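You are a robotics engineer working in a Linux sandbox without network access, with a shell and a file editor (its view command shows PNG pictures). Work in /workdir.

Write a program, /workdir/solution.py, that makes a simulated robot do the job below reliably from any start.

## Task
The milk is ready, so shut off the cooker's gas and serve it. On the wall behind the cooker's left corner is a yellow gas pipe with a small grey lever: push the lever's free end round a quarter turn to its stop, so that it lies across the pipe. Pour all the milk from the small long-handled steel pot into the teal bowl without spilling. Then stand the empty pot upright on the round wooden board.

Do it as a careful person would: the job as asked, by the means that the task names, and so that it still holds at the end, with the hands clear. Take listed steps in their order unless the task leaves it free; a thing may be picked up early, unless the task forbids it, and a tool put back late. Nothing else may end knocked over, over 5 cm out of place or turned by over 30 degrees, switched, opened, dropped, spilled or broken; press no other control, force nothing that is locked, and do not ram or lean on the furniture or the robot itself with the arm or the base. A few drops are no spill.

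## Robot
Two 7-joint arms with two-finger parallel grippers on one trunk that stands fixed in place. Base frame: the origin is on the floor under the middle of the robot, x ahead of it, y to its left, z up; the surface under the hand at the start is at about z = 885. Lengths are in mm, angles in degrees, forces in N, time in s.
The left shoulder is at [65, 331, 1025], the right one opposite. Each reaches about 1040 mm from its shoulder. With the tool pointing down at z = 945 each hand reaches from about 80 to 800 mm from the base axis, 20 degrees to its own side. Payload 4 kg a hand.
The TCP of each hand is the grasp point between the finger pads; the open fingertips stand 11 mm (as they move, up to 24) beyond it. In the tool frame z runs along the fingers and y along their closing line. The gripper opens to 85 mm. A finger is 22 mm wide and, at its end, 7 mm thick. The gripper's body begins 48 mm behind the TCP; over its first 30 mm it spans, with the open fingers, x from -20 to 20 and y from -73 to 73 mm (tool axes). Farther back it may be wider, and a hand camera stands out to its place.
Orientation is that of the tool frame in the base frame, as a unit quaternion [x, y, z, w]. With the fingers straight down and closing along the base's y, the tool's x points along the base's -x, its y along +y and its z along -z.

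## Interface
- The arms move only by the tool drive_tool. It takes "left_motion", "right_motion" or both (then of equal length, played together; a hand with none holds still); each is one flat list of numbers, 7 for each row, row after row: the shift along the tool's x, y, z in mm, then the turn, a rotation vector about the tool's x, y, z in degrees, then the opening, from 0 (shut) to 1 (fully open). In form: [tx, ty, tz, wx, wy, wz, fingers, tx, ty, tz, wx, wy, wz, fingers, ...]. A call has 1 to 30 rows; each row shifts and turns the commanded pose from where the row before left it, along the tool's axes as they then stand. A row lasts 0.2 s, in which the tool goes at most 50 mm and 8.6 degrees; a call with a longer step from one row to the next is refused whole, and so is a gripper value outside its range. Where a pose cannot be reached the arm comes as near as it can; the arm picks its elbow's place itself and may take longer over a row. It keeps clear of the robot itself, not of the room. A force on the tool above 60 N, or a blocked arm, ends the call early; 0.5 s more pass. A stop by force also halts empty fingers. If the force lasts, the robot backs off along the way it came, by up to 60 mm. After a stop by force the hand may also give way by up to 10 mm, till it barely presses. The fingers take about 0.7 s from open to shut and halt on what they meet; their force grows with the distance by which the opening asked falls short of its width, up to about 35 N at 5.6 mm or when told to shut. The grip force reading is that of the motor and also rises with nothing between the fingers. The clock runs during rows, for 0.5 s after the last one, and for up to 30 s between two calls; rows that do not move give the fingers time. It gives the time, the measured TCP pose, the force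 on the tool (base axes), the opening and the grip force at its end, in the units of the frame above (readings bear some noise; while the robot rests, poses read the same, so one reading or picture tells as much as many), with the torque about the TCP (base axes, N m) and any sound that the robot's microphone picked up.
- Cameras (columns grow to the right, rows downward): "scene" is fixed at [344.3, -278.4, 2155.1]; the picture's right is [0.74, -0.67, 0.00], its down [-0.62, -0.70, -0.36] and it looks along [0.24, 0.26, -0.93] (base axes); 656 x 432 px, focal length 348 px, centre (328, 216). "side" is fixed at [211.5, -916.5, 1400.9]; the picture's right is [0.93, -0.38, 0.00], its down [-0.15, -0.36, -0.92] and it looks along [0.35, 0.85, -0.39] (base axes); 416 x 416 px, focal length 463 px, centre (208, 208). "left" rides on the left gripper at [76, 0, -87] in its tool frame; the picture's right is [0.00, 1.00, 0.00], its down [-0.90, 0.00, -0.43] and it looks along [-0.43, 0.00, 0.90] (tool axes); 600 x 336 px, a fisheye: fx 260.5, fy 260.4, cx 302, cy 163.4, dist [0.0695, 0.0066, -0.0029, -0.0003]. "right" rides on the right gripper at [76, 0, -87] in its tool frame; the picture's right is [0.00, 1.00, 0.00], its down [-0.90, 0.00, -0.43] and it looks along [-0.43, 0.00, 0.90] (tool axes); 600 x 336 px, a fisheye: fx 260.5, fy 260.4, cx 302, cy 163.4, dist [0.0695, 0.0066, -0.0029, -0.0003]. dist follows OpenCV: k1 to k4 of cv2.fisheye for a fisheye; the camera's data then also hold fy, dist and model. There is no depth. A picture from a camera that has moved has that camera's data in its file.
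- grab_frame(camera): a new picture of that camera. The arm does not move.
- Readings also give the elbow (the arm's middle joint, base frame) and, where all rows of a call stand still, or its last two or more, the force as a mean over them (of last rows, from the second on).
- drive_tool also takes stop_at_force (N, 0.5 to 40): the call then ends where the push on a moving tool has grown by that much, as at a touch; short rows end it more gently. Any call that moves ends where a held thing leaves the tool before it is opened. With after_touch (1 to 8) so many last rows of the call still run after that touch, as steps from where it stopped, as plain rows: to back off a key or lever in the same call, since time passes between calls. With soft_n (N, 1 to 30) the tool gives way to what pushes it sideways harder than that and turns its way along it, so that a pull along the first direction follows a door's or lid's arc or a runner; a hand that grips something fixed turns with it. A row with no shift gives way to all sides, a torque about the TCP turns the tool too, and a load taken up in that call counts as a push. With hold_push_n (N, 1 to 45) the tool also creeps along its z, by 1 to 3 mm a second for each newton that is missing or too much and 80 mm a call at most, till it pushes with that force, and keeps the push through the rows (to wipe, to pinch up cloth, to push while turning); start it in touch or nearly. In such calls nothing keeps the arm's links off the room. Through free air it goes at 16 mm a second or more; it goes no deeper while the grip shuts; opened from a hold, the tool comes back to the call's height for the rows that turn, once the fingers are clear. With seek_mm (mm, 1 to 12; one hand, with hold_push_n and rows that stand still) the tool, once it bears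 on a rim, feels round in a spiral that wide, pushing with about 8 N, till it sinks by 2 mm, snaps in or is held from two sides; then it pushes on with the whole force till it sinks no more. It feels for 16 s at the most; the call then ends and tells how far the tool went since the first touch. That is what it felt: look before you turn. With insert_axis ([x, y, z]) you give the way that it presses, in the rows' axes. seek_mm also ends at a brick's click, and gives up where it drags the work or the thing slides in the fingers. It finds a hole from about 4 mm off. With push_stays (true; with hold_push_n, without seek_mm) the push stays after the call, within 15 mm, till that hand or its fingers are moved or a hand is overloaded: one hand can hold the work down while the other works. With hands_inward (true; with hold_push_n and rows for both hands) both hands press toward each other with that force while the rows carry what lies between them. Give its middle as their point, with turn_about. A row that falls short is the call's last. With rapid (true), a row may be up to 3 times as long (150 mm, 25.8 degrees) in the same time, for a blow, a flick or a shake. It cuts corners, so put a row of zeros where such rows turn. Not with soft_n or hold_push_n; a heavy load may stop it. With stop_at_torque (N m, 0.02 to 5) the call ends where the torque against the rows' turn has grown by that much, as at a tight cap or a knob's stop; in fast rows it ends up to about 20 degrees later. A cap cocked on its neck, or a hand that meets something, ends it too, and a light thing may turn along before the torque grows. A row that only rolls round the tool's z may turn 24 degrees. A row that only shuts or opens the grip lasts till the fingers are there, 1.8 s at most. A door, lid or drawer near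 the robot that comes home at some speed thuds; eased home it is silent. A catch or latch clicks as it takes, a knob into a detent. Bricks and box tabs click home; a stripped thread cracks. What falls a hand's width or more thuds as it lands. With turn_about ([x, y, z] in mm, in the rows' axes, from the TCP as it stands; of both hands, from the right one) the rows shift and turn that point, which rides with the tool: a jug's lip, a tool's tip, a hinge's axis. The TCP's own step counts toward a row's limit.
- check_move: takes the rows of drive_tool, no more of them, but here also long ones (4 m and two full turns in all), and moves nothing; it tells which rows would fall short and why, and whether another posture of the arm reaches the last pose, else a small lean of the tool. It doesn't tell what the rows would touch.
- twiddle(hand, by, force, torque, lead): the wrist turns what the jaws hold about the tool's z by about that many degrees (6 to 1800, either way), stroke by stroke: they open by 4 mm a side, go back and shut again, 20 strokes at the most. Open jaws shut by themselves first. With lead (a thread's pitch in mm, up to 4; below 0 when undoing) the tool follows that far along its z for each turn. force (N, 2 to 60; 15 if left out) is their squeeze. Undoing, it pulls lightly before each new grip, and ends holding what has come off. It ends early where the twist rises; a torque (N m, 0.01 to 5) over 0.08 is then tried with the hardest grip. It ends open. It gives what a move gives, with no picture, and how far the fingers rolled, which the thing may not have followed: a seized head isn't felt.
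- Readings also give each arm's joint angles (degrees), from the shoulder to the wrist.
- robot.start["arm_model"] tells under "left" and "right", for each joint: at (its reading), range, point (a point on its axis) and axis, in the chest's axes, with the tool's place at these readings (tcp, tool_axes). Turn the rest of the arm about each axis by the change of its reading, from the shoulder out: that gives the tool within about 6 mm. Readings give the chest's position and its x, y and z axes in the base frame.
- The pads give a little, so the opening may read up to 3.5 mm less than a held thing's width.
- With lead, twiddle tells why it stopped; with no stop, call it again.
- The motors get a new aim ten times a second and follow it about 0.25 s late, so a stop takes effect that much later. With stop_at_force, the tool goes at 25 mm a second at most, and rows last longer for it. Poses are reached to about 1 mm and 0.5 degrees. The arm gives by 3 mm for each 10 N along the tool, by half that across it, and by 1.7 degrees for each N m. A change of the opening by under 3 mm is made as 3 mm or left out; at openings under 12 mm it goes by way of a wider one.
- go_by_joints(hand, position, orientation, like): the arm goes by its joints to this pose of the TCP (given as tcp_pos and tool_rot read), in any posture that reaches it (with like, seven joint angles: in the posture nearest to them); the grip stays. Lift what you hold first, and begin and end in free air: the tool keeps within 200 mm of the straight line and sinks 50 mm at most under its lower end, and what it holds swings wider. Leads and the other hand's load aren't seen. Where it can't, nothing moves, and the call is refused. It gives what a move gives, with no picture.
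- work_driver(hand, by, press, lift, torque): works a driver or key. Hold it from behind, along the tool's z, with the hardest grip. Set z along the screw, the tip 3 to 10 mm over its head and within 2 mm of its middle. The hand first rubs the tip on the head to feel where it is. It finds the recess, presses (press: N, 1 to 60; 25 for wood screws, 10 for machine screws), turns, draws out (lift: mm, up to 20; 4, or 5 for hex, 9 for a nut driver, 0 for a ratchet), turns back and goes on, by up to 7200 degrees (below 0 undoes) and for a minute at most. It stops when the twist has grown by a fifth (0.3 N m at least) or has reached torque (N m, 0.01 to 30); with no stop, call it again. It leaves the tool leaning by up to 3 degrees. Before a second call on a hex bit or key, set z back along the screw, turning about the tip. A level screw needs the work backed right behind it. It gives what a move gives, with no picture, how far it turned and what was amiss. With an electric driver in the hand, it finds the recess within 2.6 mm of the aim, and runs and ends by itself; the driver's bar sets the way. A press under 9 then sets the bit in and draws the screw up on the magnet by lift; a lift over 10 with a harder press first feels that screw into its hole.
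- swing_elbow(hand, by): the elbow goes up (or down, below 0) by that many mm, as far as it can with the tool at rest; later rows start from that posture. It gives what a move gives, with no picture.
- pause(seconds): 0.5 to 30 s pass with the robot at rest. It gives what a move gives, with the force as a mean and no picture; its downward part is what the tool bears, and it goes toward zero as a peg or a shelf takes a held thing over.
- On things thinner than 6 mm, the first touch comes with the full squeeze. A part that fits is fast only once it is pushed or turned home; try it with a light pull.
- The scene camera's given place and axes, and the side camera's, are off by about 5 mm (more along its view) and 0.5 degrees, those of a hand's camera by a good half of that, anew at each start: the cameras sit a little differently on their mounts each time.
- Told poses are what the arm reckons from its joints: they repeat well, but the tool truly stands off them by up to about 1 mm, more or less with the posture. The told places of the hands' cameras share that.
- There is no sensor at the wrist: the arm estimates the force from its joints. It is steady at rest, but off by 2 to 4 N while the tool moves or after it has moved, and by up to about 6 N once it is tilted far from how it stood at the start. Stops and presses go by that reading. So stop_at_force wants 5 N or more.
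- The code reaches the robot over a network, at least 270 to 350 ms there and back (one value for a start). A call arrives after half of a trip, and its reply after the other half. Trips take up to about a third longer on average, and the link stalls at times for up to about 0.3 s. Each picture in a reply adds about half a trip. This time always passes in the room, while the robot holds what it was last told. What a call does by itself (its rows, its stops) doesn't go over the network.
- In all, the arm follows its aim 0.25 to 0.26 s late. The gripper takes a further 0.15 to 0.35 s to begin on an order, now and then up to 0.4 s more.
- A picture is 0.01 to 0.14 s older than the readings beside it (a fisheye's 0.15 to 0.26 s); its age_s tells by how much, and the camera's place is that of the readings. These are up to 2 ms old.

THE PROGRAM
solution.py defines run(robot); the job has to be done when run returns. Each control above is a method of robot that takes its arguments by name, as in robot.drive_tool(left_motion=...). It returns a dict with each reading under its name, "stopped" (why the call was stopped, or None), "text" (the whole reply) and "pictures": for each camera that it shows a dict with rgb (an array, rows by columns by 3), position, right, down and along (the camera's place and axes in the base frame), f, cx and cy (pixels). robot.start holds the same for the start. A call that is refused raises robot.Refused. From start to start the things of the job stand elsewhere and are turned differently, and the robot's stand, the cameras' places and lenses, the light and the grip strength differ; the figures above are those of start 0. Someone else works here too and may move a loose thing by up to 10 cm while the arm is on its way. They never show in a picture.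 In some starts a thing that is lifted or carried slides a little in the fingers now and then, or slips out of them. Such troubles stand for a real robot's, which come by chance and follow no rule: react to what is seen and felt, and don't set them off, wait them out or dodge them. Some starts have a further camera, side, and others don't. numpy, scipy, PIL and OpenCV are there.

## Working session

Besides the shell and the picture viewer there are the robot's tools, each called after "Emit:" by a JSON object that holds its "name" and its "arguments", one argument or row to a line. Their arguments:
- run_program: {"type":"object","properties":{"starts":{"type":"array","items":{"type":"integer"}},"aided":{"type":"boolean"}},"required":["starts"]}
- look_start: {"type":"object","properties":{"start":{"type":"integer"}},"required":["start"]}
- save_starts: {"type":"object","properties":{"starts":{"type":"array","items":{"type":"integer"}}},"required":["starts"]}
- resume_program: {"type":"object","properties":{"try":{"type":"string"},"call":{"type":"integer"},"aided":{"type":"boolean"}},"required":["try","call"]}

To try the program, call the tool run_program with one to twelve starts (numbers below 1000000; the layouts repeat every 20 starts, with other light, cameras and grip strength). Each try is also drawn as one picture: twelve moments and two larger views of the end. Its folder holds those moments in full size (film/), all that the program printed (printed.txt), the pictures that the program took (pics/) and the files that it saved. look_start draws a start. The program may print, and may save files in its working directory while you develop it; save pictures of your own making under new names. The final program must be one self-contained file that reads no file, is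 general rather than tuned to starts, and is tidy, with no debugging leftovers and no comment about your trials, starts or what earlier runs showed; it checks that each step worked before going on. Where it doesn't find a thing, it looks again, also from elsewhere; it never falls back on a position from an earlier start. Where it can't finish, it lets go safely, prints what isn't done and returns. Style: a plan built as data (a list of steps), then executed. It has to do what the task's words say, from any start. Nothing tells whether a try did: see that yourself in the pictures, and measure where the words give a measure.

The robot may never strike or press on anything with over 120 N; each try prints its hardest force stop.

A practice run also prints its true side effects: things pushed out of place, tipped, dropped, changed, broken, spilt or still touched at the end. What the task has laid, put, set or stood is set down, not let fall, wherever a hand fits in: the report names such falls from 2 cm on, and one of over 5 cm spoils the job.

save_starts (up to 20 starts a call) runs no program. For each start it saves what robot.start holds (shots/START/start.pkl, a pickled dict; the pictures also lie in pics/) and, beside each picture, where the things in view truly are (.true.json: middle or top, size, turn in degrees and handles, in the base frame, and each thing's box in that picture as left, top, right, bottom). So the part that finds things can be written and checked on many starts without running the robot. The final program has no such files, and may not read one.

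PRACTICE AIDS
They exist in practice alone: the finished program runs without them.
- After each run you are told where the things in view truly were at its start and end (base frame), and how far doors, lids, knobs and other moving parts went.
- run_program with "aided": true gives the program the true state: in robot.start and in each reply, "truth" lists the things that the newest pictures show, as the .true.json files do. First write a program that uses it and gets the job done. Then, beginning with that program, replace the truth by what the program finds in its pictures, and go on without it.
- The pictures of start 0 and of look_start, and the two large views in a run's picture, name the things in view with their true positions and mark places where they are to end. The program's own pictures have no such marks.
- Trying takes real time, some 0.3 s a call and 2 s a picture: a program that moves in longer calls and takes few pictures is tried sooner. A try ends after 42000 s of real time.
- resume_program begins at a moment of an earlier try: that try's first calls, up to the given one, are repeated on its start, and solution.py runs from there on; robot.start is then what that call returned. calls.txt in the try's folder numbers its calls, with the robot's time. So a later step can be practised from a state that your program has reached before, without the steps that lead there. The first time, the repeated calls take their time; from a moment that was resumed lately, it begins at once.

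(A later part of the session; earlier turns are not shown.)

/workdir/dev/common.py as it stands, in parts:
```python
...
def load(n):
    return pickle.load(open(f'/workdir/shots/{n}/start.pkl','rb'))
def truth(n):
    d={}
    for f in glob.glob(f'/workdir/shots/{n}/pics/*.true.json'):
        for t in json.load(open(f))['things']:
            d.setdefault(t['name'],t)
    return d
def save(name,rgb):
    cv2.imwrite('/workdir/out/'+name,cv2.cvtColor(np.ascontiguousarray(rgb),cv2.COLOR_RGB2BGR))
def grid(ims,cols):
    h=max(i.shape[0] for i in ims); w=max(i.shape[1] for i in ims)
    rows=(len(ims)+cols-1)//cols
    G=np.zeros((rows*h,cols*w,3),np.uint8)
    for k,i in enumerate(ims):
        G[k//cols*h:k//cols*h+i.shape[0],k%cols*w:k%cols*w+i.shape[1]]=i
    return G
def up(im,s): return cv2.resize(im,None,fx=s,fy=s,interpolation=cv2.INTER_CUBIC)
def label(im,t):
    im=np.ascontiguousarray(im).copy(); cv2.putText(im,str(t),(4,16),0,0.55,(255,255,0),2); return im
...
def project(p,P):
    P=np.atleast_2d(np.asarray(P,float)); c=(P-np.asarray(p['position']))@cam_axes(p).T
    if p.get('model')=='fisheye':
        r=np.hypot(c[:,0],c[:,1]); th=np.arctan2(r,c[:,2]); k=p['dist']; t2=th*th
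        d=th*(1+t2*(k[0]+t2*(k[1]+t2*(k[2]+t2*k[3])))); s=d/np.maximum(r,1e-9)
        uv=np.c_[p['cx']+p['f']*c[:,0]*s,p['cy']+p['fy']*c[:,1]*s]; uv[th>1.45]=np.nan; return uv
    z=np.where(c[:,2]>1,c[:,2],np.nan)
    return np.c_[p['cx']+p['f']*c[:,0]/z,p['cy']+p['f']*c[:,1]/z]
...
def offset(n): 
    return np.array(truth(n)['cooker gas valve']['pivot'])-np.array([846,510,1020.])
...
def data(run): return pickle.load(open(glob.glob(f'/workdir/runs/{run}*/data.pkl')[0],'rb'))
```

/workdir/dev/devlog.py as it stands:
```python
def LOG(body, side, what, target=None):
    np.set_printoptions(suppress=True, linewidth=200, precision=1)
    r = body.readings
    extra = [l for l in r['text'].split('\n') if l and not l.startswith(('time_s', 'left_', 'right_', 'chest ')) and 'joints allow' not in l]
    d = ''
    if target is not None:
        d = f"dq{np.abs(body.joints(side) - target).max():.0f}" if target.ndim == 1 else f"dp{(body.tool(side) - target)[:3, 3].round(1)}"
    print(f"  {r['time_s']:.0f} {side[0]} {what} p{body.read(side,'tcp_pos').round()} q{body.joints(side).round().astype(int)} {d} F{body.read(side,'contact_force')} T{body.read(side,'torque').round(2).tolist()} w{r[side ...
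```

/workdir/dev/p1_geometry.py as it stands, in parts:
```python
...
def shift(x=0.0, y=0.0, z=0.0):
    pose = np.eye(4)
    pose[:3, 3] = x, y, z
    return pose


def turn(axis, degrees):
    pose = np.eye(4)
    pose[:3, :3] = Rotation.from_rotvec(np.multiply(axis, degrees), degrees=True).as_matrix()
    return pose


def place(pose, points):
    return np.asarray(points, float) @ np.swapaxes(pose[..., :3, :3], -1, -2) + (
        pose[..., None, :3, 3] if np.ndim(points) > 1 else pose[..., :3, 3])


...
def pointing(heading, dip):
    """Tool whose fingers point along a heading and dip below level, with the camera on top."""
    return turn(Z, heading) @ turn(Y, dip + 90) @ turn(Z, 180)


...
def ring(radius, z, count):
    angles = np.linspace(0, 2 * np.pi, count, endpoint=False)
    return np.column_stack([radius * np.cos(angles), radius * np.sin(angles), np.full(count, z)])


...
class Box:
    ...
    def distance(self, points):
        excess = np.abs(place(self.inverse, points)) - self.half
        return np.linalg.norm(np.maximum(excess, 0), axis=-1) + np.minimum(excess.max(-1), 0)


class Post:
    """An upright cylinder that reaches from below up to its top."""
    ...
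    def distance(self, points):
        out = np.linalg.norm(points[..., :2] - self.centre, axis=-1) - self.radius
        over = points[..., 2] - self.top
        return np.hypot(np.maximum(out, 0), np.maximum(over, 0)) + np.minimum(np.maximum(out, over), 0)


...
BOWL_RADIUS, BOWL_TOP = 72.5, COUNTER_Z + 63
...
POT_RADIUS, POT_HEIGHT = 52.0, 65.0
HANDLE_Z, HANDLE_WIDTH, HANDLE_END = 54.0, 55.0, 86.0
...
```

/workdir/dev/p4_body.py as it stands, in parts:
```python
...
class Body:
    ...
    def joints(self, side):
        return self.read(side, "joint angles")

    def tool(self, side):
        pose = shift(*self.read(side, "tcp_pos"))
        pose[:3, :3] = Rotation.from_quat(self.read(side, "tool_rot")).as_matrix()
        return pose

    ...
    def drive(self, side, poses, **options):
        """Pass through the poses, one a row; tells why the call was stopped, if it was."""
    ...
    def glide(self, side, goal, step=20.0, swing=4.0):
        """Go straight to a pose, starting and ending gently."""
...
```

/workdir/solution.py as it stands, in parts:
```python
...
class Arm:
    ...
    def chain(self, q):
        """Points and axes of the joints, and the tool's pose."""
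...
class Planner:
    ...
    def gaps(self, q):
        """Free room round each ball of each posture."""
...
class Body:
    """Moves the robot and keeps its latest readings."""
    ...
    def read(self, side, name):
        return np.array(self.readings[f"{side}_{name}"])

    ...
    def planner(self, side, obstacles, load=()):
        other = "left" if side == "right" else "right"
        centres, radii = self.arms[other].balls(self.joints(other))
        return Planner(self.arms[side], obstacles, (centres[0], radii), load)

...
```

View /workdir/runs/009_start23/film.png

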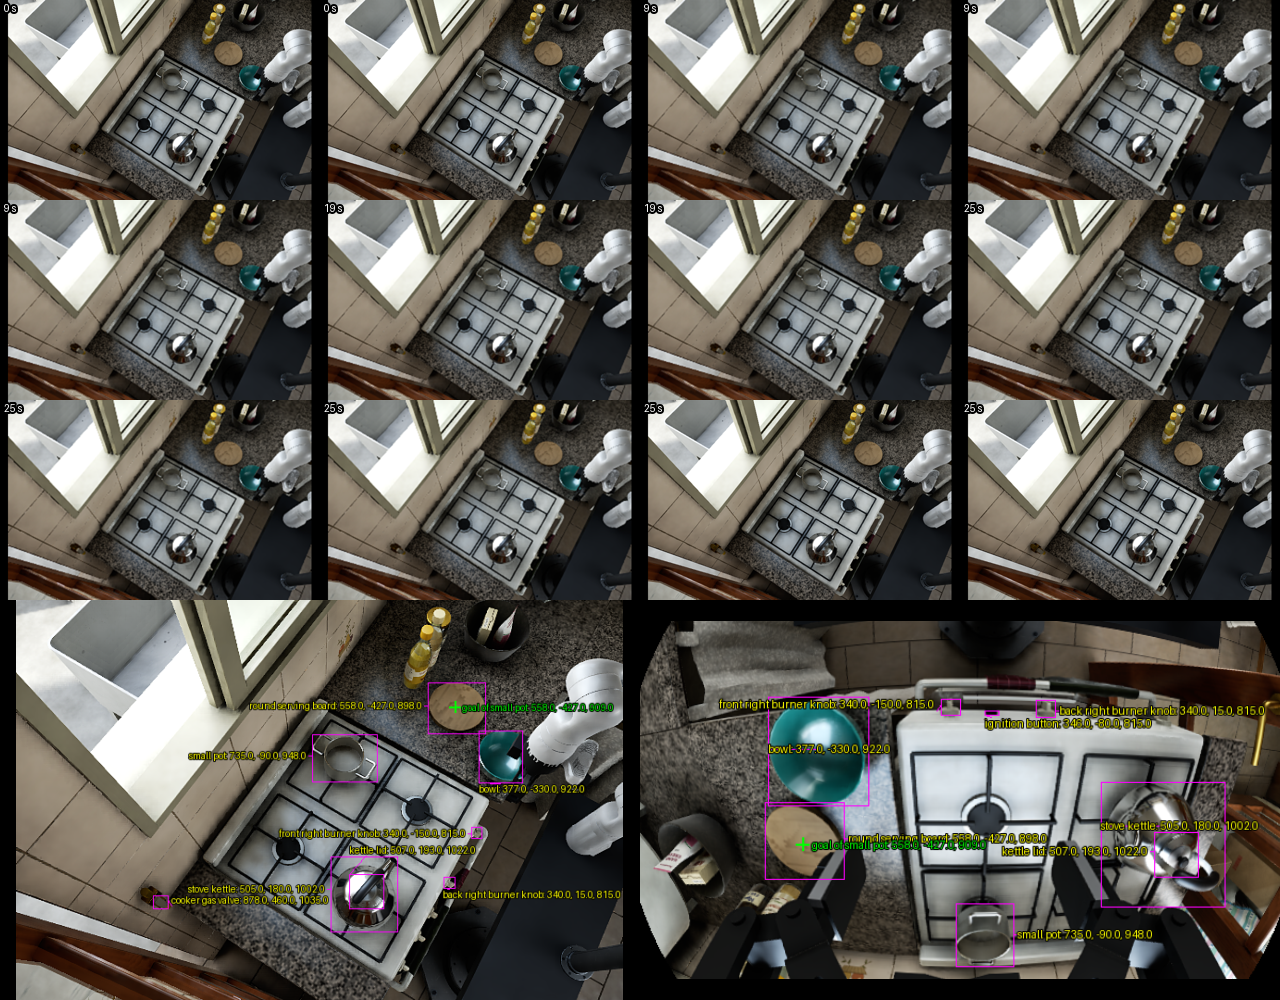

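Emit:
{"name": "save_starts", "arguments": {
  "starts": [20,21,22,23,24,25,26,27,28,29,30,31,32,33,34,35,36,37,38,39]
}}

```text
shots/20: start.pkl, pics/000_scene.true.json, pics/000_right.true.json, pics/000_left.true.json, pics/000_side.true.json
shots/21: start.pkl, pics/000_scene.true.json, pics/000_right.true.json, pics/000_left.true.json, pics/000_side.true.json
shots/22: start.pkl, pics/000_scene.true.json, pics/000_right.true.json, pics/000_left.true.json, pics/000_side.true.json
shots/23: start.pkl, pics/000_scene.true.json, pics/000_right.true.json, pics/000_left.true.json, pics/000_side.true.json
shots/24: start.pkl, pics/000_scene.true.json, pics/000_right.true.json, pics/000_left.true.json, pics/000_side.true.json
shots/25: start.pkl, pics/000_scene.true.json, pics/000_right.true.json, pics/000_left.true.json, pics/000_side.true.json
shots/26: start.pkl, pics/000_scene.true.json, pics/000_right.true.json, pics/000_left.true.json, pics/000_side.true.json
shots/27: start.pkl, pics/000_scene.true.json, pics/000_right.true.json, pics/000_left.true.json, pics/000_side.true.json
shots/28: start.pkl, pics/000_scene.true.json, pics/000_right.true.json, pics/000_left.true.json, pics/000_side.true.json
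shots/29: start.pkl, pics/000_scene.true.json, pics/000_right.true.json, pics/000_left.true.json, pics/000_side.true.json
shots/30: start.pkl, pics/000_scene.true.json, pics/000_right.true.json, pics/000_left.true.json, pics/000_side.true.json
shots/31: start.pkl, pics/000_scene.true.json, pics/000_right.true.json, pics/000_left.true.json, pics/000_side.true.json
shots/32: start.pkl, pics/000_scene.true.json, pics/000_right.true.json, pics/000_left.true.json, pics/000_side.true.json
shots/33: start.pkl, pics/000_scene.true.json, pics/000_right.true.json, pics/000_left.true.json, pics/000_side.true.json
shots/34: start.pkl, pics/000_scene.true.json, pics/000_right.true.json, pics/000_left.true.json, pics/000_side.true.json
shots/35: start.pkl, pics/000_scene.true.json, pics/000_right.true.json, pics/000_left.true.json, pics/000_side.true.json
shots/36: start.pkl, pics/000_scene.true.json, pics/000_right.true.json, pics/000_left.true.json, pics/000_side.true.json
shots/37: start.pkl, pics/000_scene.true.json, pics/000_right.true.json, pics/000_left.true.json, pics/000_side.true.json
shots/38: start.pkl, pics/000_scene.true.json, pics/000_right.true.json, pics/000_left.true.json, pics/000_side.true.json
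shots/39: start.pkl, pics/000_scene.true.json, pics/000_right.true.json, pics/000_left.true.json, pics/000_side.true.json
```

```bash
cd /workdir/dev; python t_23.py 23; python - <<'EOF'
import sys; sys.path.insert(0,'/workdir/dev')
from common import *
for n in range(20,40): print(n, offset(n)[:2], np.round(load(n)['left_tcp_pos']), np.round(load(n)['left_joint angles']), truth(n).get('right french door',{}).get('now'), np.round(load(n)['right_joint angles']), len(load(n)['pictures']))
EOF
```

```text
23 [  52.  -17.   94.   73.   17.  105. -133.] [12.] 96.9
    [  50.  -19.   97.   72.   18.  104. -133.] [ 185.  671. 1196.] 12.0
    [ 65. -48.  51.  68.  27.  43. -87.] [ 460.  669. 1549.] 37.0
    [ 69. -55.  38.  66.  29.  28. -75.] [ 375.  670. 1689.] 37.0
    [ 75. -63.  -3.  61.  46.  13. -49.] [  -9.  666. 1835.] 38.0
    [ 60. -35.   7.  72.  25.   9. -32.] [ 227.  234. 1835.] 68.0
    [ 32.  17.  31.  91. -14.   1.  -5.] [ 769.  258. 1251.] 85.0
    [ 23.  34.  37.  96. -28.  -4.   4.] [ 786.  435. 1055.] 66.0
[-175. -126. -175.    2. -175. -117. -175.] [175. 126. 175. 145. 175. 117. 175.]
20 [0. 0.] [ 243.  766. 1203.] [  82.  -37.  101.   47.   42.  117. -136.] 96.0 [ 32.  10.  -6.  67.   1. 103. 142.] 4
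21 [  0. -50.] [ 335.  170. 1244.] [ 27.   3.  -4.  67.   0. 110. 150.] None [ 32.   9.  -6.  68.   1. 103. 143.] 4
22 [ 50. -50.] [ 277.  753. 1203.] [ -82.   31.  -48.   44.   24.  113. -131.] 96.0 [ 32.   9.  -6.  68.   1. 103. 143.] 4
23 [ 50. -50.] [ 212.  646. 1203.] [  52.  -17.   94.   73.   17.  105. -133.] 96.9 [ 30.   6.  -4.  71.   1. 103. 146.] 4
24 [-50. -50.] [ 335.  171. 1203.] [ 29.   2.  -0.  76.   0. 102. 150.] None [ 36.  10.  -2.  67.   0. 103. 143.] 4
25 [ 50. -50.] [ 212.  646. 1203.] [ -94.    8.  -36.   70.    5.  103. -121.] 96.0 [ 38.  12.  -0.  60.   0. 108. 142.] 4
26 [ 50. -50.] [ 222.  641. 1203.] [  54.  -16.   95.   73. -163. -105.   45.] 96.0 [ 33.   6.  -0.  71.   0. 103. 146.] 4
27 [-50.   0.] [ 315.  207. 1203.] [ 40.  -4.  14.  81.   1. 102. 153.] None [ 37.  10.   0.  66.   0. 104. 143.] 4
28 [ 100. -100.] [ 406.  656. 1203.] [ -63.   31.  -48.   44. -155. -113.   29.] 96.0 [ 30.   6.  -4.  72.   0. 103. 146.] 4
29 [ 100. -100.] [ 410.  652. 1203.] [ -67.   36.  -71.   43. -141. -117.   20.] 96.0 [ 29.   4.  -3.  74.   0. 102. 148.] 4
30 [  0. -50.] [ 260.  762. 1203.] [ -90.   36.  -71.   43. -141. -117.   43.] 96.0 [ 32.  10.  -5.  62.   1. 108. 143.] 4
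31 [  0. -50.] [ 332.  177. 1203.] [ 24.   1.  -6.  77.   0. 102. 151.] None [ 32.   8.  -4.  69.   1. 103. 144.] 4
32 [  0. -50.] [ 313.  208. 1241.] [ 64.  -4.  35.  73.   2. 110. 152.] None [ 36.  11.  -3.  65.   0. 104. 142.] 4
33 [-50. -50.] [ 338.  166. 1203.] [ 30.   2.  -1.  76.   0. 102. 150.] None [ 30.   6.  -4.  71.   0. 103. 146.] 4
34 [0. 0.] [ 339.  163. 1241.] [ 26.   4.  -5.  66.   0. 110. 149.] None [ 38.  13.  -2.  63.   0. 104. 141.] 4
35 [ 50. -50.] [ 210.  646. 1240.] [ -90.   10.  -33.   62.    5.  110. -121.] 96.0 [ 34.   8.  -1.  68.   0. 103. 144.] 4
36 [ 150. -250.] [ 352.  523. 1203.] [   1.    6.   40.   72.   -4.  103. -141.] 96.0 [-59.  20. -99.  76.  21. 106. 145.] 4
37 [50. 50.] [ 218.  777. 1203.] [ -91.   31.  -52.   44.   26.  113. -125.] 96.0 [ 35.   9.  -1.  68.   0. 103. 144.] 4
38 [-50. -50.] [ 332.  177. 1203.] [ 25.   1.  -4.  77.   0. 102. 151.] None [ 35.  11.  -2.  59.   0. 110. 143.] 4
39 [-50. -50.] [ 340.  161. 1203.] [ 30.   3.  -1.  75.   0. 102. 149.] None [ 35.  10.  -1.  67.   0. 103. 143.] 4
```

```bash
cd /workdir/dev; cat > t_dbg.py <<'EOF'
from common import load,truth
import sys,time,re,glob
exec(open('../solution.py').read())
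np.set_printoptions(precision=0,suppress=True,linewidth=190)
class R: start=load(23)
body=Body(R); arm=body.arms['left']; P=body.planner('left',[])
for q in ([50,-19,97,72,18,104,-133],[65,-48,51,68,27,43,-87],[48,-27,81,68,-42,48,-45],[69,-55,38,66,29,28,-75],[47,-36,70,67,-64,39,-16],[75,-63,-3,61,46,13,-49],[30,-41,66,63,60,-56,-149],[60,-35,7,72,25,9,-32],[46,-37,54,39,30,52,-95],[32,-33,24,37,27,15,-75]):
    q=np.array(q,float); p,_,t=arm.chain(q); g=P.gaps(q)[0]; print(q,'elbow',p[0,3],'wrist',p[0,5],'tcp',t[0,:3,3],'gap',g.min().round(),g.argmin())
print(arm.points, arm.axes.round(2), arm.rest)
print(arm.chain(np.zeros(7))[0], arm.chain(np.zeros(7))[1].round(2))
EOF
python t_dbg.py; cat ../runs/009_start23/calls.txt
```

```text
[  50.  -19.   97.   72.   18.  104. -133.] elbow [ -14.  438. 1425.] wrist [ 175.  676. 1507.] tcp [ 184.  674. 1197.] gap 165.0 15
[ 65. -48.  51.  68.  27.  43. -87.] elbow [ -64.  614. 1310.] wrist [ 154.  673. 1529.] tcp [ 463.  668. 1545.] gap 274.0 5
[ 48. -27.  81.  68. -42.  48. -45.] elbow [ -56.  475. 1403.] wrist [ 152.  672. 1531.] tcp [ 461.  671. 1547.] gap 272.0 4
[ 69. -55.  38.  66.  29.  28. -75.] elbow [ -56.  652. 1270.] wrist [ 114.  688. 1531.] tcp [ 380.  666. 1688.] gap 275.0 5
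[ 47. -36.  70.  67. -64.  39. -16.] elbow [ -98.  514. 1369.] wrist [ 108.  688. 1530.] tcp [ 371.  669. 1691.] gap 277.0 5
[ 75. -63.  -3.  61.  46.  13. -49.] elbow [ -32.  694. 1216.] wrist [ -55.  699. 1529.] tcp [ -11.  670. 1834.] gap 278.0 5
[  30.  -41.   66.   63.   60.  -56. -149.] elbow [-171.  474. 1346.] wrist [ -47.  695. 1532.] tcp [   1.  664. 1837.] gap 275.0 5
[ 60. -35.   7.  72.  25.   9. -32.] elbow [ -56.  541. 1370.] wrist [  64.  393. 1620.] tcp [ 221.  236. 1835.] gap 158.0 18
[ 46. -37.  54.  39.  30.  52. -95.] elbow [-107.  515. 1364.] wrist [ -29.  659. 1632.] tcp [ 219.  836. 1686.] gap 276.0 5
[ 32. -33.  24.  37.  27.  15. -75.] elbow [-129.  455. 1379.] wrist [ -83.  510. 1685.] tcp [  39.  587. 1959.] gap 259.0 4
[[  60.  330.  897.]
 [  64.  333. 1025.]
 [  32.  385. 1226.]
 [  -0.  428. 1430.]
 [ 142.  571. 1486.]
 [ 212.  645. 1513.]
 [ 212.  645. 1346.]] [[ 0.  0. -1.]
 [ 1.  1.  0.]
 [-0.  0.  1.]
 [-1.  1. -0.]
 [ 1.  1.  0.]
 [-1.  1.  0.]
 [ 0.  0. -1.]] [  52.  -17.   94.   73.   17.  105. -133.]
[[[  60.  330.  897.]
  [  60.  335. 1025.]
  [  60.  342. 1235.]
  [  60.  335. 1446.]
  [  60.  329. 1654.]
  [  60.  329. 1760.]
  [  60.  329. 1927.]]] [[[ 0.  0. -1.]
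  [ 0.  1.  0.]
  [-0. -0.  1.]
  [ 0.  1.  0.]
  [-0.  0.  1.]
  [ 0.  1. -0.]
  [-0. -0.  1.]]]
1 3.5 s go_by_joints
2 8.8 s go_by_joints
3 11.3 s go_by_joints
4 19.1 s go_by_joints
5 24.6 s go_by_joints
```

```bash
cd /workdir/dev; cat > e5.py <<'EOF'
View = lambda p: p
def run(robot):
    np.set_printoptions(precision=0,suppress=True,linewidth=190)
    body = Body(robot); arm = body.arms['left']
    def go(q):
        pose = arm.chain(q)[2][0]
        try:
            body.readings = robot.go_by_joints(hand='left', position=pose[:3, 3].tolist(), like=q.tolist(), orientation=Rotation.from_matrix(pose[:3, :3]).as_quat().tolist())
        except robot.Refused as e: print('refused', e); return 99
        d = body.joints('left') - q
        print(q, d, [l for l in body.readings['text'].split('\n') if l and not l.startswith(('time_s', 'left_', 'right_', 'chest '))])
        return np.abs(d).max()
    C = np.array([[50,-19,97,72,18,104,-133],[65,-48,51,68,27,43,-87],[69,-55,38,66,29,28,-75],[75,-63,-3,61,46,13,-49]], float)
    for a, b, n in zip(C, C[1:], (4, 1, 2)):
        for q in np.linspace(a, b, n + 1)[1:]:
            if go(q) > 15:
                if go(q) > 15: return
EOF
cat p1_geometry.py p2_arms.py p4_body.py devlog.py e5.py > ../solution.py
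```

```text
(no output)
```

Emit:
{"name": "resume_program", "arguments": {
  "try": "009_start23",
  "call": 1
}}

```text
start 23: the program ran to its end; ended at 17 s after 7 calls; force stops 0; side effects: none; picture: runs/011_start23/film.png
truly, at the start (base frame, mm): cooker gas valve middle [878.0, 460.0, 1035.0], turned to 90.0 degrees (shut 0.0, open 90.0); small pot middle [735.0, -90.0, 948.0], turned 0.0 degrees; bowl middle [377.0, -330.0, 922.0], turned -90.0 degrees; round serving board middle [558.0, -427.0, 898.0], turned 88.0 degrees; french door lever middle [271.0, 516.0, 930.0], turned to -0.0 degrees (shut 0.0, open 40.0); front right burner knob middle [340.0, -150.0, 815.0], turned to 0.0 degrees (shut 0.0, open 160.0); ignition button middle [346.0, -80.0, 815.0], slid to -0.0 (shut 0.0, open 4.0); kettle lid middle [507.0, 193.0, 1022.0], turned 80.0 degrees; back right burner knob middle [340.0, 15.0, 815.0], turned to 0.0 degrees (shut 0.0, open 160.0); right french door middle [544.0, 549.0, 972.0], turned to 96.9 degrees (shut 0.0, open 100.0); stove kettle middle [505.0, 180.0, 1002.0], turned 80.0 degrees
truly, at the end (base frame, mm): cooker gas valve middle [878.0, 460.0, 1035.0], turned to 90.0 degrees (shut 0.0, open 90.0); small pot middle [735.0, -90.0, 948.0], turned 0.0 degrees; bowl middle [377.0, -330.0, 922.0], turned -90.0 degrees; round serving board middle [558.0, -427.0, 898.0], turned 88.0 degrees; front right burner knob middle [340.0, -150.0, 815.0], turned to 0.0 degrees (shut 0.0, open 160.0); ignition button middle [346.0, -80.0, 815.0], slid to -0.0 (shut 0.0, open 4.0); kettle lid middle [507.0, 193.0, 1022.0], turned 80.0 degrees; back right burner knob middle [340.0, 15.0, 815.0], turned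 to 0.0 degrees (shut 0.0, open 160.0); stove kettle middle [505.0, 180.0, 1002.0], turned 80.0 degrees
truly, parts that move: cooker gas valve turns from 0 (shut) to 90 (open) degrees: 90 at the start, 90 to 90 on the way, 90 at the end; french door lever turns from 0 (shut) to 40 (open) degrees: -0 at the start, -0 to -0 on the way, -0 at the end; front right burner knob turns from 0 (shut) to 160 (open) degrees: 0 at the start, 0 to 0 on the way, 0 at the end; ignition button slides from 0 (shut) to 4 (open) mm: -0 at the start, -0 to -0 on the way, -0 at the end; back right burner knob turns from 0 (shut) to 160 (open) degrees: 0 at the start, 0 to 0 on the way, 0 at the end; right french door turns from 0 (shut) to 100 (open) degrees: 96.9 at the start, 96.9 to 96.9 on the way, 96.9 at the end
[  54.  -26.   86.   71.   20.   89. -122.] [-0.  2.  2.  0. -2. -1.  2.] []
[  58.  -34.   74.   70.   22.   74. -110.] [-1.  1.  2. -0. -2. -0.  2.] []
[ 61. -41.  62.  69.  25.  58. -98.] [-1.  2.  2. -0. -4. -1.  2.] []
[ 65. -48.  51.  68.  27.  43. -87.] [-0.  0.  0. -0. -1. -0.  1.] []
[ 69. -55.  38.  66.  29.  28. -75.] [-1.  0.  1.  0. -3. -1.  2.] []
[ 72. -59.  18.  64.  38.  20. -62.] [-1.  0.  2. -0. -6. -0.  4.] []
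[ 75. -63.  -3.  61.  46.  13. -49.] [-0. -0.  1.  0. -4. -1.  3.] []
```

```bash
cd /workdir/dev
grep -n -E "^(1|-1) |r drive|POT (shut|lift)" ../runs/009_start21/log.txt | cut -c1-110 | head -12; awk '{printf "%s; ",$0}' ../runs/009_start21/calls.txt | cut -c640-1300
python -c "
from common import *
ims=[]
for n in (0,4,13,18):
    p=load(n)['pictures']['side']; b=truth(n)['bowl']['centre']; u,v=project(p,b)[0].astype(int); im=up(np.pad(p['rgb'],((80,80),(80,80),(0,0)))[v+20:v+140,u+10:u+150],3).copy()
    for r,z in ((72.5,953),(64,925),(48,903),(30,890)):
        a=np.linspace(0,6.28,60); uv=(project(p,np.c_[b[0]+r*np.cos(a),b[1]+r*np.sin(a),np.full(60,z)])-[u-70,v-60]+.5)*3
        for q in uv: cv2.circle(im,tuple(q.astype(int)),1,(255,0,0),-1)
    ims.append(im)
save('a.png',grid(ims,4))"
```

```text
23:1 40 2111.0 174.0 [ -7.  14. -25. 113.  26.   4. -20.] 65 2
24:1 55 1735.0 121.0 [-25.  30. -63.  90.  45.  45. -30.] 35 9
25:-1 40 1757.0 939.0 [  38.   35.  -20.   80.   67.   68. -102.] -95 27
26:-1 55 1118.0 113.0 [ 40.  35.  -4.  63.  36.  68. -73.] -95 18
28:  73 r drive2 p[ 637.  -19. 1067.] q[ 41  35  -2  63  34  67 -72] dp[ 0.   0.4 -0.1] F[-1.1 -3.2  0.2] T[0.
29:  75 r drive4 p[ 670.  -32. 1017.] q[ 39  39   0  65  35  61 -73] dp[ 0.3 -0.4 -0.8] F[-1.1 -3.3 -0.3] T[0.
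30:  79 r drive13 p[696. -40. 977.] q[ 36  43   0  65  35  56 -73] dp[-0.3  0.5  0.2] F[-1.7 -2.7  0.4] T[0.35
31:  82 r drive4 p[696. -40. 978.] q[ 36  43   0  65  35  56 -72] dp[0.1 0.1 0.7] F[ 1.1 -3.9  1.9] T[0.19, 0.
32:POT shut [ 0.4  3.4 -0.5] tilt 0 0.0 w 6.5 F [ 1.1 -3.9  1.9]
33:  85 r drive7 p[ 696.  -42. 1037.] q[ 36  41  -1  59  33  63 -68] dp[-0.2 -0.5  0.2] F[-0.7 -3.2 -3.1] T[0.
34:POT lift [ 1.2  4.3 -2.3] tilt 3 0.0 w 6.5 F [-0.7 -3.2 -3.1]
36:  92 r drive26 p[ 411. -260. 1030.] q[  45    6    4  115   38   66 -108] dp[ 1.1 -0.9  0.8] F[-1.9 -2.4 -3
.0 s grab_frame; 31 73.0 s drive_tool; 32 73.3 s grab_frame; 33 75.2 s drive_tool; 34 75.6 s grab_frame; 35 79.2 s drive_tool; 36 81.7 s drive_tool; 37 82.2 s grab_frame; 38 84.6 s drive_tool; 39 85.0 s grab_frame; 40 85.6 s grab_frame; 41 92.1 s drive_tool; 42 92.5 s grab_frame; 43 93.0 s grab_frame; 44 96.9 s drive_tool; 45 97.4 s grab_frame; 46 103.4 s drive_tool; 47 103.8 s grab_frame; 48 109.3 s drive_tool; 49 109.7 s grab_frame; 50 113.1 s drive_tool; 51 113.5 s grab_frame; 52 116.5 s pause; 53 116.9 s grab_frame; 54 123.9 s drive_tool; 55 124.3 s grab_frame; 56 124.8 s grab_frame; 57 128.2 s drive_tool; 58 128.6 s grab_frame; 59 129.2 s grab_fram
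```

View /workdir/out/a.png

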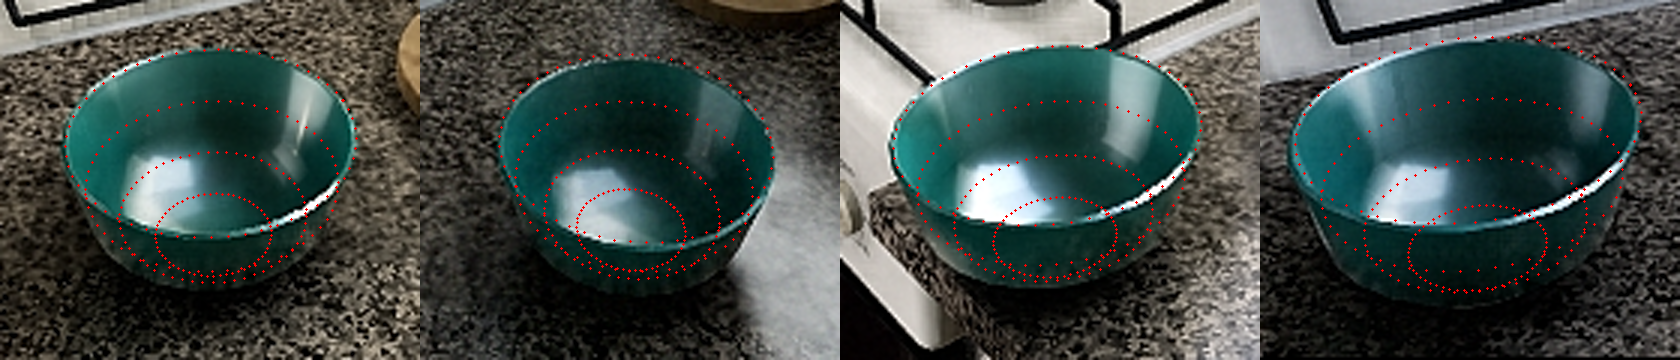

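```bash
cd /workdir/dev; cat > e6.py <<'EOF'
import pickle
View = lambda p: p
LOG = lambda *a: None
def rim_hold(side, dip):
    return turn(Z, side * 20) @ shift(-6, -side * 50, 62) @ pointing(0, dip)
POT_SHAPE = [Post((0, 0), POT_RADIUS, POT_HEIGHT), Box((-HANDLE_END - 3, -HANDLE_WIDTH / 2, HANDLE_Z - 3), (HANDLE_END + 3, HANDLE_WIDTH / 2, HANDLE_Z + 3))]
def pot_gap(pts):
    out = np.linalg.norm(pts[..., :2], axis=-1) - POT_RADIUS; over = np.abs(pts[..., 2] - POT_HEIGHT / 2) - POT_HEIGHT / 2
    return np.minimum(np.hypot(np.maximum(out, 0), np.maximum(over, 0)), POT_SHAPE[1].distance(pts))
def pour_pose(bowl, toward, spout, tilt, inset, gap):
    pose = shift(*bowl[:2], BOWL_TOP) @ turn(Z, toward) @ shift(inset - BOWL_RADIUS) @ turn(Y, tilt) @ shift(-POT_RADIUS, 0, -POT_HEIGHT) @ turn(Z, -spout)
    rises = np.arange(90, 5, -0.5)
    rim = ring(BOWL_RADIUS, BOWL_TOP, 90) + (*bowl[:2], 0) - rises[:, None, None] * Z
    clear = pot_gap(place(np.linalg.inv(pose), rim)).min(1) > gap
    clear[-1] = False
    return shift(z=rises[clear.argmin()]) @ pose
INSET, GAP, H, STAGES = 22, 8, -95, [(0, 35, 14), (35, 60, 25), (60, 90, 22), (90, 112, 12)]
def run(robot):
    body = Body(robot); body.opening['right'] = 0; data = []; T = {}
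    def look(tag, *cams):
        for cam in cams:
            r = robot.grab_frame(camera=cam); T.update({t['name']: t for t in r['truth']})
            data.append(dict(tag=tag, cam=cam, pic=r['pictures'][cam], truth=dict(T), tool={s: body.tool(s) for s in body.arms}, width=body.read('right', 'grip_width')))
    look('lift', 'scene'); bowl = T['bowl']['centre']; side = -1
    hold = shift(-2, -3, 1) @ rim_hold(side, 55)
    pp = lambda t: pour_pose(bowl, H, side * 65, t, INSET, GAP) @ hold
    body.glide('right', shift(z=12) @ pp(0), 15); look('over', 'right', 'scene', 'side')
    for a, b, n in STAGES:
        print(body.drive('right', [pp(t) for t in np.linspace(a, b, n + 1)[1:]]), body.read('right', 'contact_force'), end=' '); look(f'tilt{b}', 'right', 'side')
    robot.pause(seconds=2)
    body.drive('right', [pp(t) for t in np.linspace(STAGES[-1][1], 0, 30)[1:]]); body.glide('right', shift(z=12) @ pp(0)); look('back', 'right', 'scene', 'side')
    body.glide('right', shift(0, 90, 60) @ pp(0)); look('away', 'right')
    pickle.dump(data, open('data.pkl', 'wb'))
EOF
cat p1_geometry.py p2_arms.py p4_body.py devlog.py e6.py > ../solution.py; python -c "
exec(open('../solution.py').read())
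for t in range(0,116,8): p=pour_pose([0,0],0,65,t,22,8); print(t,(place(p@turn(Z,65),np.array([52,0,65.]))-[0,0,953]).round(1),end='; ')"
```

```text
0 [-50.5   0.   73. ]; 8 [-50.5   0.   71. ]; 16 [-50.5  -0.   69.5]; 24 [-50.5  -0.   66. ]; 32 [-50.5   0.   50. ]; 40 [-50.5   0.   38.5]; 48 [-50.5   0.   30.5]; 56 [-50.5   0.   24. ]; 64 [-50.5   0.   19.5]; 72 [-50.5   0.   15.5]; 80 [-50.5   0.   12. ]; 88 [-50.5   0.    8.5]; 96 [-50.5   0.    7. ]; 104 [-50.5   0.    6. ]; 112 [-50.5   0.    5.5]; 
```

Emit:
{"name": "resume_program", "arguments": {
  "try": "009_start21",
  "call": 38,
  "aided": true
}}

```text
start 21: the program ran to its end; ended at 131 s after 25 calls; force stops 0; side effects: spilled 9 ml or g; small pot is still touched; something was spilt; picture: runs/012_start21/film.png
truly, at the start (base frame, mm): cooker gas valve middle [828.0, 460.0, 1035.0], turned to 90.0 degrees (shut 0.0, open 90.0); small pot middle [685.0, -90.0, 948.0], turned 0.0 degrees; bowl middle [369.0, -368.0, 922.0], turned 180.0 degrees; round serving board middle [560.0, -360.0, 898.0], turned -90.0 degrees; kettle lid middle [457.0, 193.0, 1022.0], turned 80.0 degrees; stove kettle middle [455.0, 180.0, 1002.0], turned 80.0 degrees; ignition button middle [296.0, -80.0, 815.0], slid to -0.0 (shut 0.0, open 4.0); front right burner knob middle [290.0, -150.0, 815.0], turned to 0.0 degrees (shut 0.0, open 160.0); back right burner knob middle [290.0, 15.0, 815.0], turned to 0.0 degrees (shut 0.0, open 160.0); front left burner knob middle [290.0, 180.0, 815.0], turned to 0.0 degrees (shut 0.0, open 160.0); back left burner knob middle [290.0, 110.0, 815.0], turned to 0.0 degrees (shut 0.0, open 160.0); oven knob middle [290.0, 265.0, 815.0], turned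 to 0.0 degrees (shut 0.0, open 210.0)
truly, at the end (base frame, mm): cooker gas valve middle [828.0, 445.0, 1020.0], turned to -0.0 degrees (shut 0.0, open 90.0); small pot middle [377.0, -175.0, 1052.0], turned -31.0 degrees; bowl middle [369.0, -368.0, 922.0], turned 180.0 degrees; round serving board middle [560.0, -360.0, 898.0], turned -90.0 degrees; right french door middle [494.0, 555.0, 972.0], turned to 96.0 degrees (shut 0.0, open 100.0); front right burner knob middle [290.0, -150.0, 815.0], turned to 0.0 degrees (shut 0.0, open 160.0); ignition button middle [296.0, -80.0, 815.0], slid to -0.0 (shut 0.0, open 4.0); back right burner knob middle [290.0, 15.0, 815.0], turned to 0.0 degrees (shut 0.0, open 160.0); stove kettle middle [455.0, 180.0, 1002.0], turned 80.0 degrees; kettle lid middle [457.0, 193.0, 1022.0], turned 80.0 degrees; back left burner knob middle [290.0, 110.0, 815.0], turned to 0.0 degrees (shut 0.0, open 160.0); oil bottle middle [700.0, -440.0, 1005.0], turned -90.0 degrees; front left burner knob middle [290.0, 180.0, 815.0], turned to 0.0 degrees (shut 0.0, open 160.0)
truly, parts that move: cooker gas valve turns from 0 (shut) to 90 (open) degrees: 90 at the start, -0 to 90 on the way, -0 at the end; ignition button slides from 0 (shut) to 4 (open) mm: -0 at the start, -0 to -0 on the way, -0 at the end; front right burner knob turns from 0 (shut) to 160 (open) degrees: 0 at the start, 0 to 0 on the way, 0 at the end; back right burner knob turns from 0 (shut) to 160 (open) degrees: 0 at the start, 0 to 0 on the way, 0 at the end; front left burner knob turns from 0 (shut) to 160 (open) degrees: 0 at the start, 0 to 0 on the way, 0 at the end; back left burner knob turns from 0 (shut) to 160 (open) degrees: 0 at the start, 0 to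 0 on the way, 0 at the end; oven knob turns from 0 (shut) to 210 (open) degrees: 0 at the start, 0 to 0 on the way, 0 at the end; right french door turns from 0 (shut) to 100 (open) degrees: 96 at the start, 96 to 96 on the way, 96 at the end
None [ 0.4 -1.7 -2.5] None [ 0.1 -1.4 -3. ] None [ 0.  -1.  -1.4] None [-0.6 -0.8 -2.2]
```

```bash
cd /workdir/dev; cat > v_pour.py <<'EOF'
from common import *
import sys
D=data(sys.argv[1]); ims=[]
for d in D:
    if d['cam']=='side' and d['tag']!='over':
        p=d['pic']; u,v=project(p,d['truth']['bowl']['centre'])[0].astype(int); ims.append(label(up(np.pad(p['rgb'],((120,120),(120,120),(0,0)))[v+20:v+180,u+30:u+210],2),d['tag']))
a=grid(ims[:5],5); b=grid([label(d['pic']['rgb'],d['tag']) for d in D if d['cam']=='right' and d['tag'] in ('tilt60','tilt90','away')],3)
save('a.png',np.vstack([a,b]))
EOF
python v_pour.py 012
```

```text
(no output)
```

View /workdir/out/a.png

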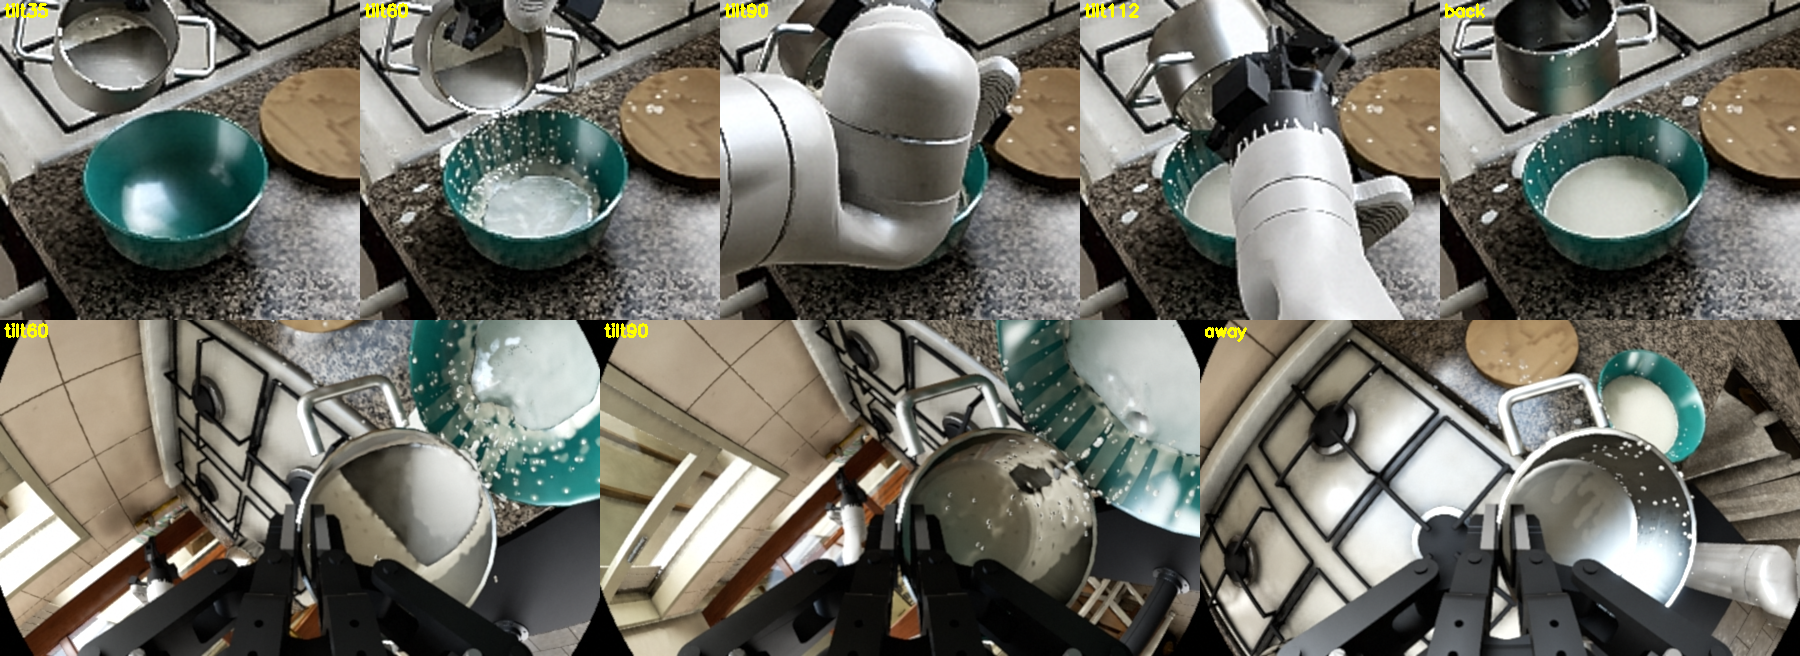

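```bash
cd /workdir/dev; python -c "
from common import *
D=data('012'); ims=[]
for d in D:
    if d['cam']=='side' and d['tag'] in ('tilt60',):
        p=d['pic']; u,v=project(p,d['truth']['bowl']['centre'])[0].astype(int); ims.append(up(np.pad(p['rgb'],((120,120),(120,120),(0,0)))[v+20:v+160,u+40:u+200],5))
    if d['cam']=='right' and d['tag']=='tilt60': ims.append(up(d['pic']['rgb'][:233,360:600],3))
save('a.png',grid(ims,2))"; ls ../runs/012_start21/film
```

```text
00_0s.png
01_13s.png
02_24s.png
03_36s.png
04_50s.png
05_75s.png
06_82s.png
07_91s.png
08_97s.png
09_110s.png
10_125s.png
11_131s.png
```

View /workdir/out/a.png

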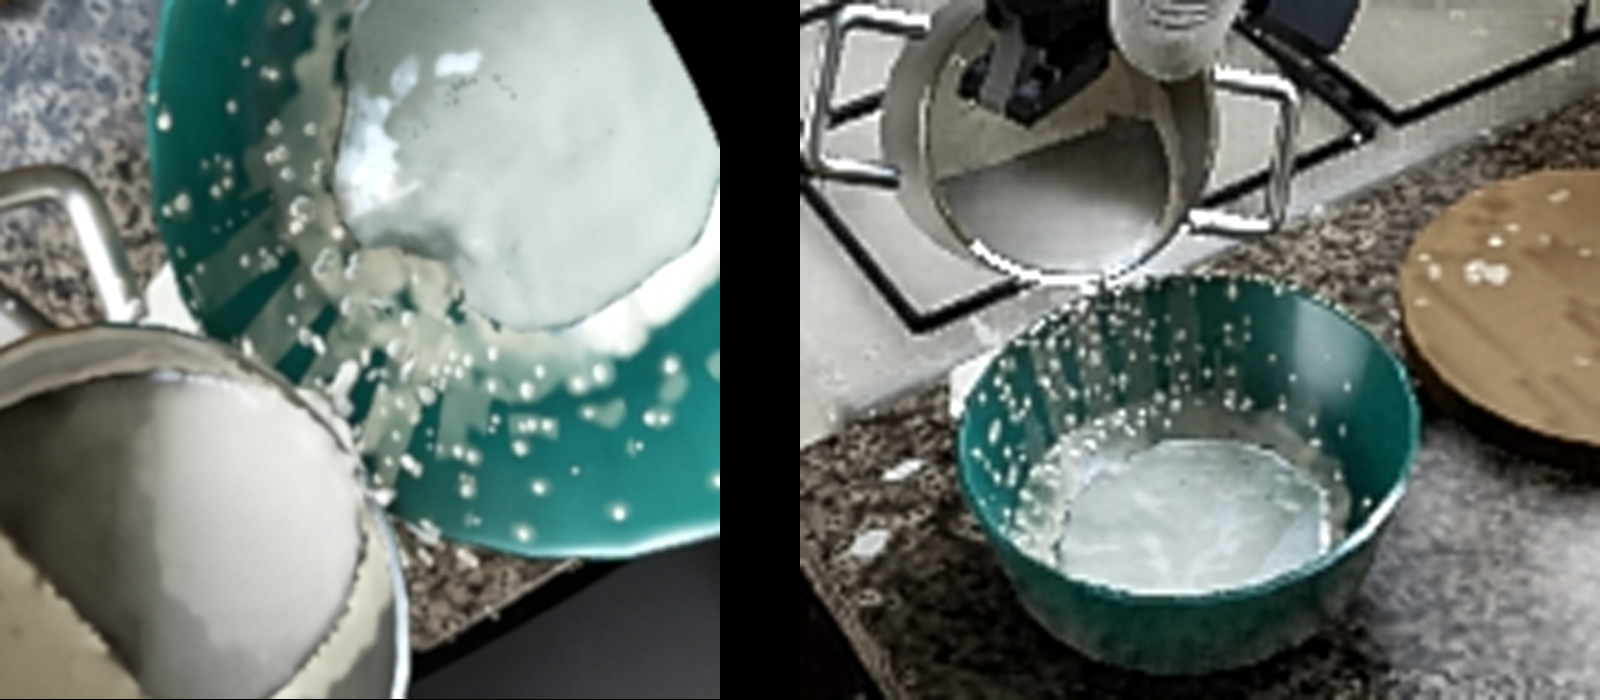

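```bash
cd /workdir/dev
python - <<'EOF'
s=open('e6.py').read()
s=s.replace("look('lift', 'scene'); bowl","look('lift', 'scene', 'side'); home = body.tool('right'); bowl")
s=s.replace("look('over', 'right', 'scene', 'side')","pass")
s=s.replace("look('back', 'right', 'scene', 'side')","pass")
s=s.replace("body.glide('right', shift(0, 90, 60) @ pp(0)); look('away', 'right')","body.glide('right', shift(0, 90, 60) @ pp(0)); look('away', 'right'); body.glide('right', home); look('home', 'scene', 'side')")
s=s.replace("22, 8, -95, [(0, 35, 14), (35, 60, 25), (60, 90, 22), (90, 112, 12)]","55, 10, -95, [(0, 30, 10), (30, 110, 20)]")
open('e6.py','w').write(s)
EOF
cat > v_diff.py <<'EOF'
from common import *
import sys
rows=[]
for r in sys.argv[1:]:
    D={(d['tag'],d['cam']):d for d in data(r)}; ims=[]
    for cam,s,w,h in (('side',1.4,140,110),('scene',2.6,75,59)):
        a,b=D['lift',cam]['pic'],D['home',cam]['pic']; c=D['lift','scene']['truth']['bowl']['centre']
        u,v=project(a,np.add(c,[50,40,-30]))[0].astype(int)
        A,B=[cv2.GaussianBlur(x['rgb'].astype(np.float32),(0,0),.6) for x in (a,b)]
        d=(B*np.median(A/(B+1e-3))-A).min(2)
        cut=lambda im:up(np.pad(im,((200,200),(200,200),(0,0)))[v+200-h:v+200+h,u+200-w:u+200+w],s)
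        vis=(b['rgb']*.55).astype(np.uint8); vis[d>18]=(255,60,60)
        ims.append(cut(vis))
    ims.append(D['away','right']['pic']['rgb'][:308,200:590])
    rows.append(label(grid(ims,3),r))
save('a.png',np.vstack(rows))
EOF
cat p1_geometry.py p2_arms.py p4_body.py devlog.py e6.py > ../solution.py
```

```text
(no output)
```

Emit:
{"name": "resume_program", "arguments": {
  "try": "009_start21",
  "call": 38,
  "aided": true
}}

```text
start 21: the program ran to its end; ended at 122 s after 17 calls; force stops 0; side effects: small pot is still touched; picture: runs/013_start21/film.png
truly, at the start (base frame, mm): cooker gas valve middle [828.0, 460.0, 1035.0], turned to 90.0 degrees (shut 0.0, open 90.0); small pot middle [685.0, -90.0, 948.0], turned 0.0 degrees; bowl middle [369.0, -368.0, 922.0], turned 180.0 degrees; round serving board middle [560.0, -360.0, 898.0], turned -90.0 degrees; kettle lid middle [457.0, 193.0, 1022.0], turned 80.0 degrees; stove kettle middle [455.0, 180.0, 1002.0], turned 80.0 degrees; ignition button middle [296.0, -80.0, 815.0], slid to -0.0 (shut 0.0, open 4.0); front right burner knob middle [290.0, -150.0, 815.0], turned to 0.0 degrees (shut 0.0, open 160.0); back right burner knob middle [290.0, 15.0, 815.0], turned to 0.0 degrees (shut 0.0, open 160.0); front left burner knob middle [290.0, 180.0, 815.0], turned to 0.0 degrees (shut 0.0, open 160.0); back left burner knob middle [290.0, 110.0, 815.0], turned to 0.0 degrees (shut 0.0, open 160.0); oven knob middle [290.0, 265.0, 815.0], turned to 0.0 degrees (shut 0.0, open 210.0)
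truly, at the end (base frame, mm): cooker gas valve middle [828.0, 445.0, 1020.0], turned to -0.0 degrees (shut 0.0, open 90.0); small pot middle [686.0, -86.0, 1006.0], turned -1.0 degrees; bowl middle [369.0, -368.0, 922.0], turned 180.0 degrees; round serving board middle [560.0, -360.0, 898.0], turned -90.0 degrees; right french door middle [494.0, 555.0, 972.0], turned to 96.0 degrees (shut 0.0, open 100.0); stove kettle middle [455.0, 180.0, 1002.0], turned 80.0 degrees; kettle lid middle [457.0, 193.0, 1022.0], turned 80.0 degrees; oil bottle middle [700.0, -440.0, 1005.0], turned -90.0 degrees
truly, parts that move: cooker gas valve turns from 0 (shut) to 90 (open) degrees: 90 at the start, -0 to 90 on the way, -0 at the end; ignition button slides from 0 (shut) to 4 (open) mm: -0 at the start, -0 to -0 on the way, -0 at the end; front right burner knob turns from 0 (shut) to 160 (open) degrees: 0 at the start, 0 to 0 on the way, 0 at the end; back right burner knob turns from 0 (shut) to 160 (open) degrees: 0 at the start, 0 to 0 on the way, 0 at the end; front left burner knob turns from 0 (shut) to 160 (open) degrees: 0 at the start, 0 to 0 on the way, 0 at the end; back left burner knob turns from 0 (shut) to 160 (open) degrees: 0 at the start, 0 to 0 on the way, 0 at the end; oven knob turns from 0 (shut) to 210 (open) degrees: 0 at the start, 0 to 0 on the way, 0 at the end; right french door turns from 0 (shut) to 100 (open) degrees: 96 at the start, 96 to 96 on the way, 96 at the end
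None [-0.6 -1.2 -3.8] None [-0.1 -1.5 -1.9]
```

```bash
cd /workdir/dev; sed -i 's/^INSET, GAP, H, STAGES = .*/INSET, GAP, H, STAGES = 55, 10, -95, [(0, 38, 12), (38, 50, 30), (50, 62, 30), (62, 77, 30), (77, 110, 30)]/' e6.py; cat p1_geometry.py p2_arms.py p4_body.py devlog.py e6.py > ../solution.py
```

```text
(no output)
```

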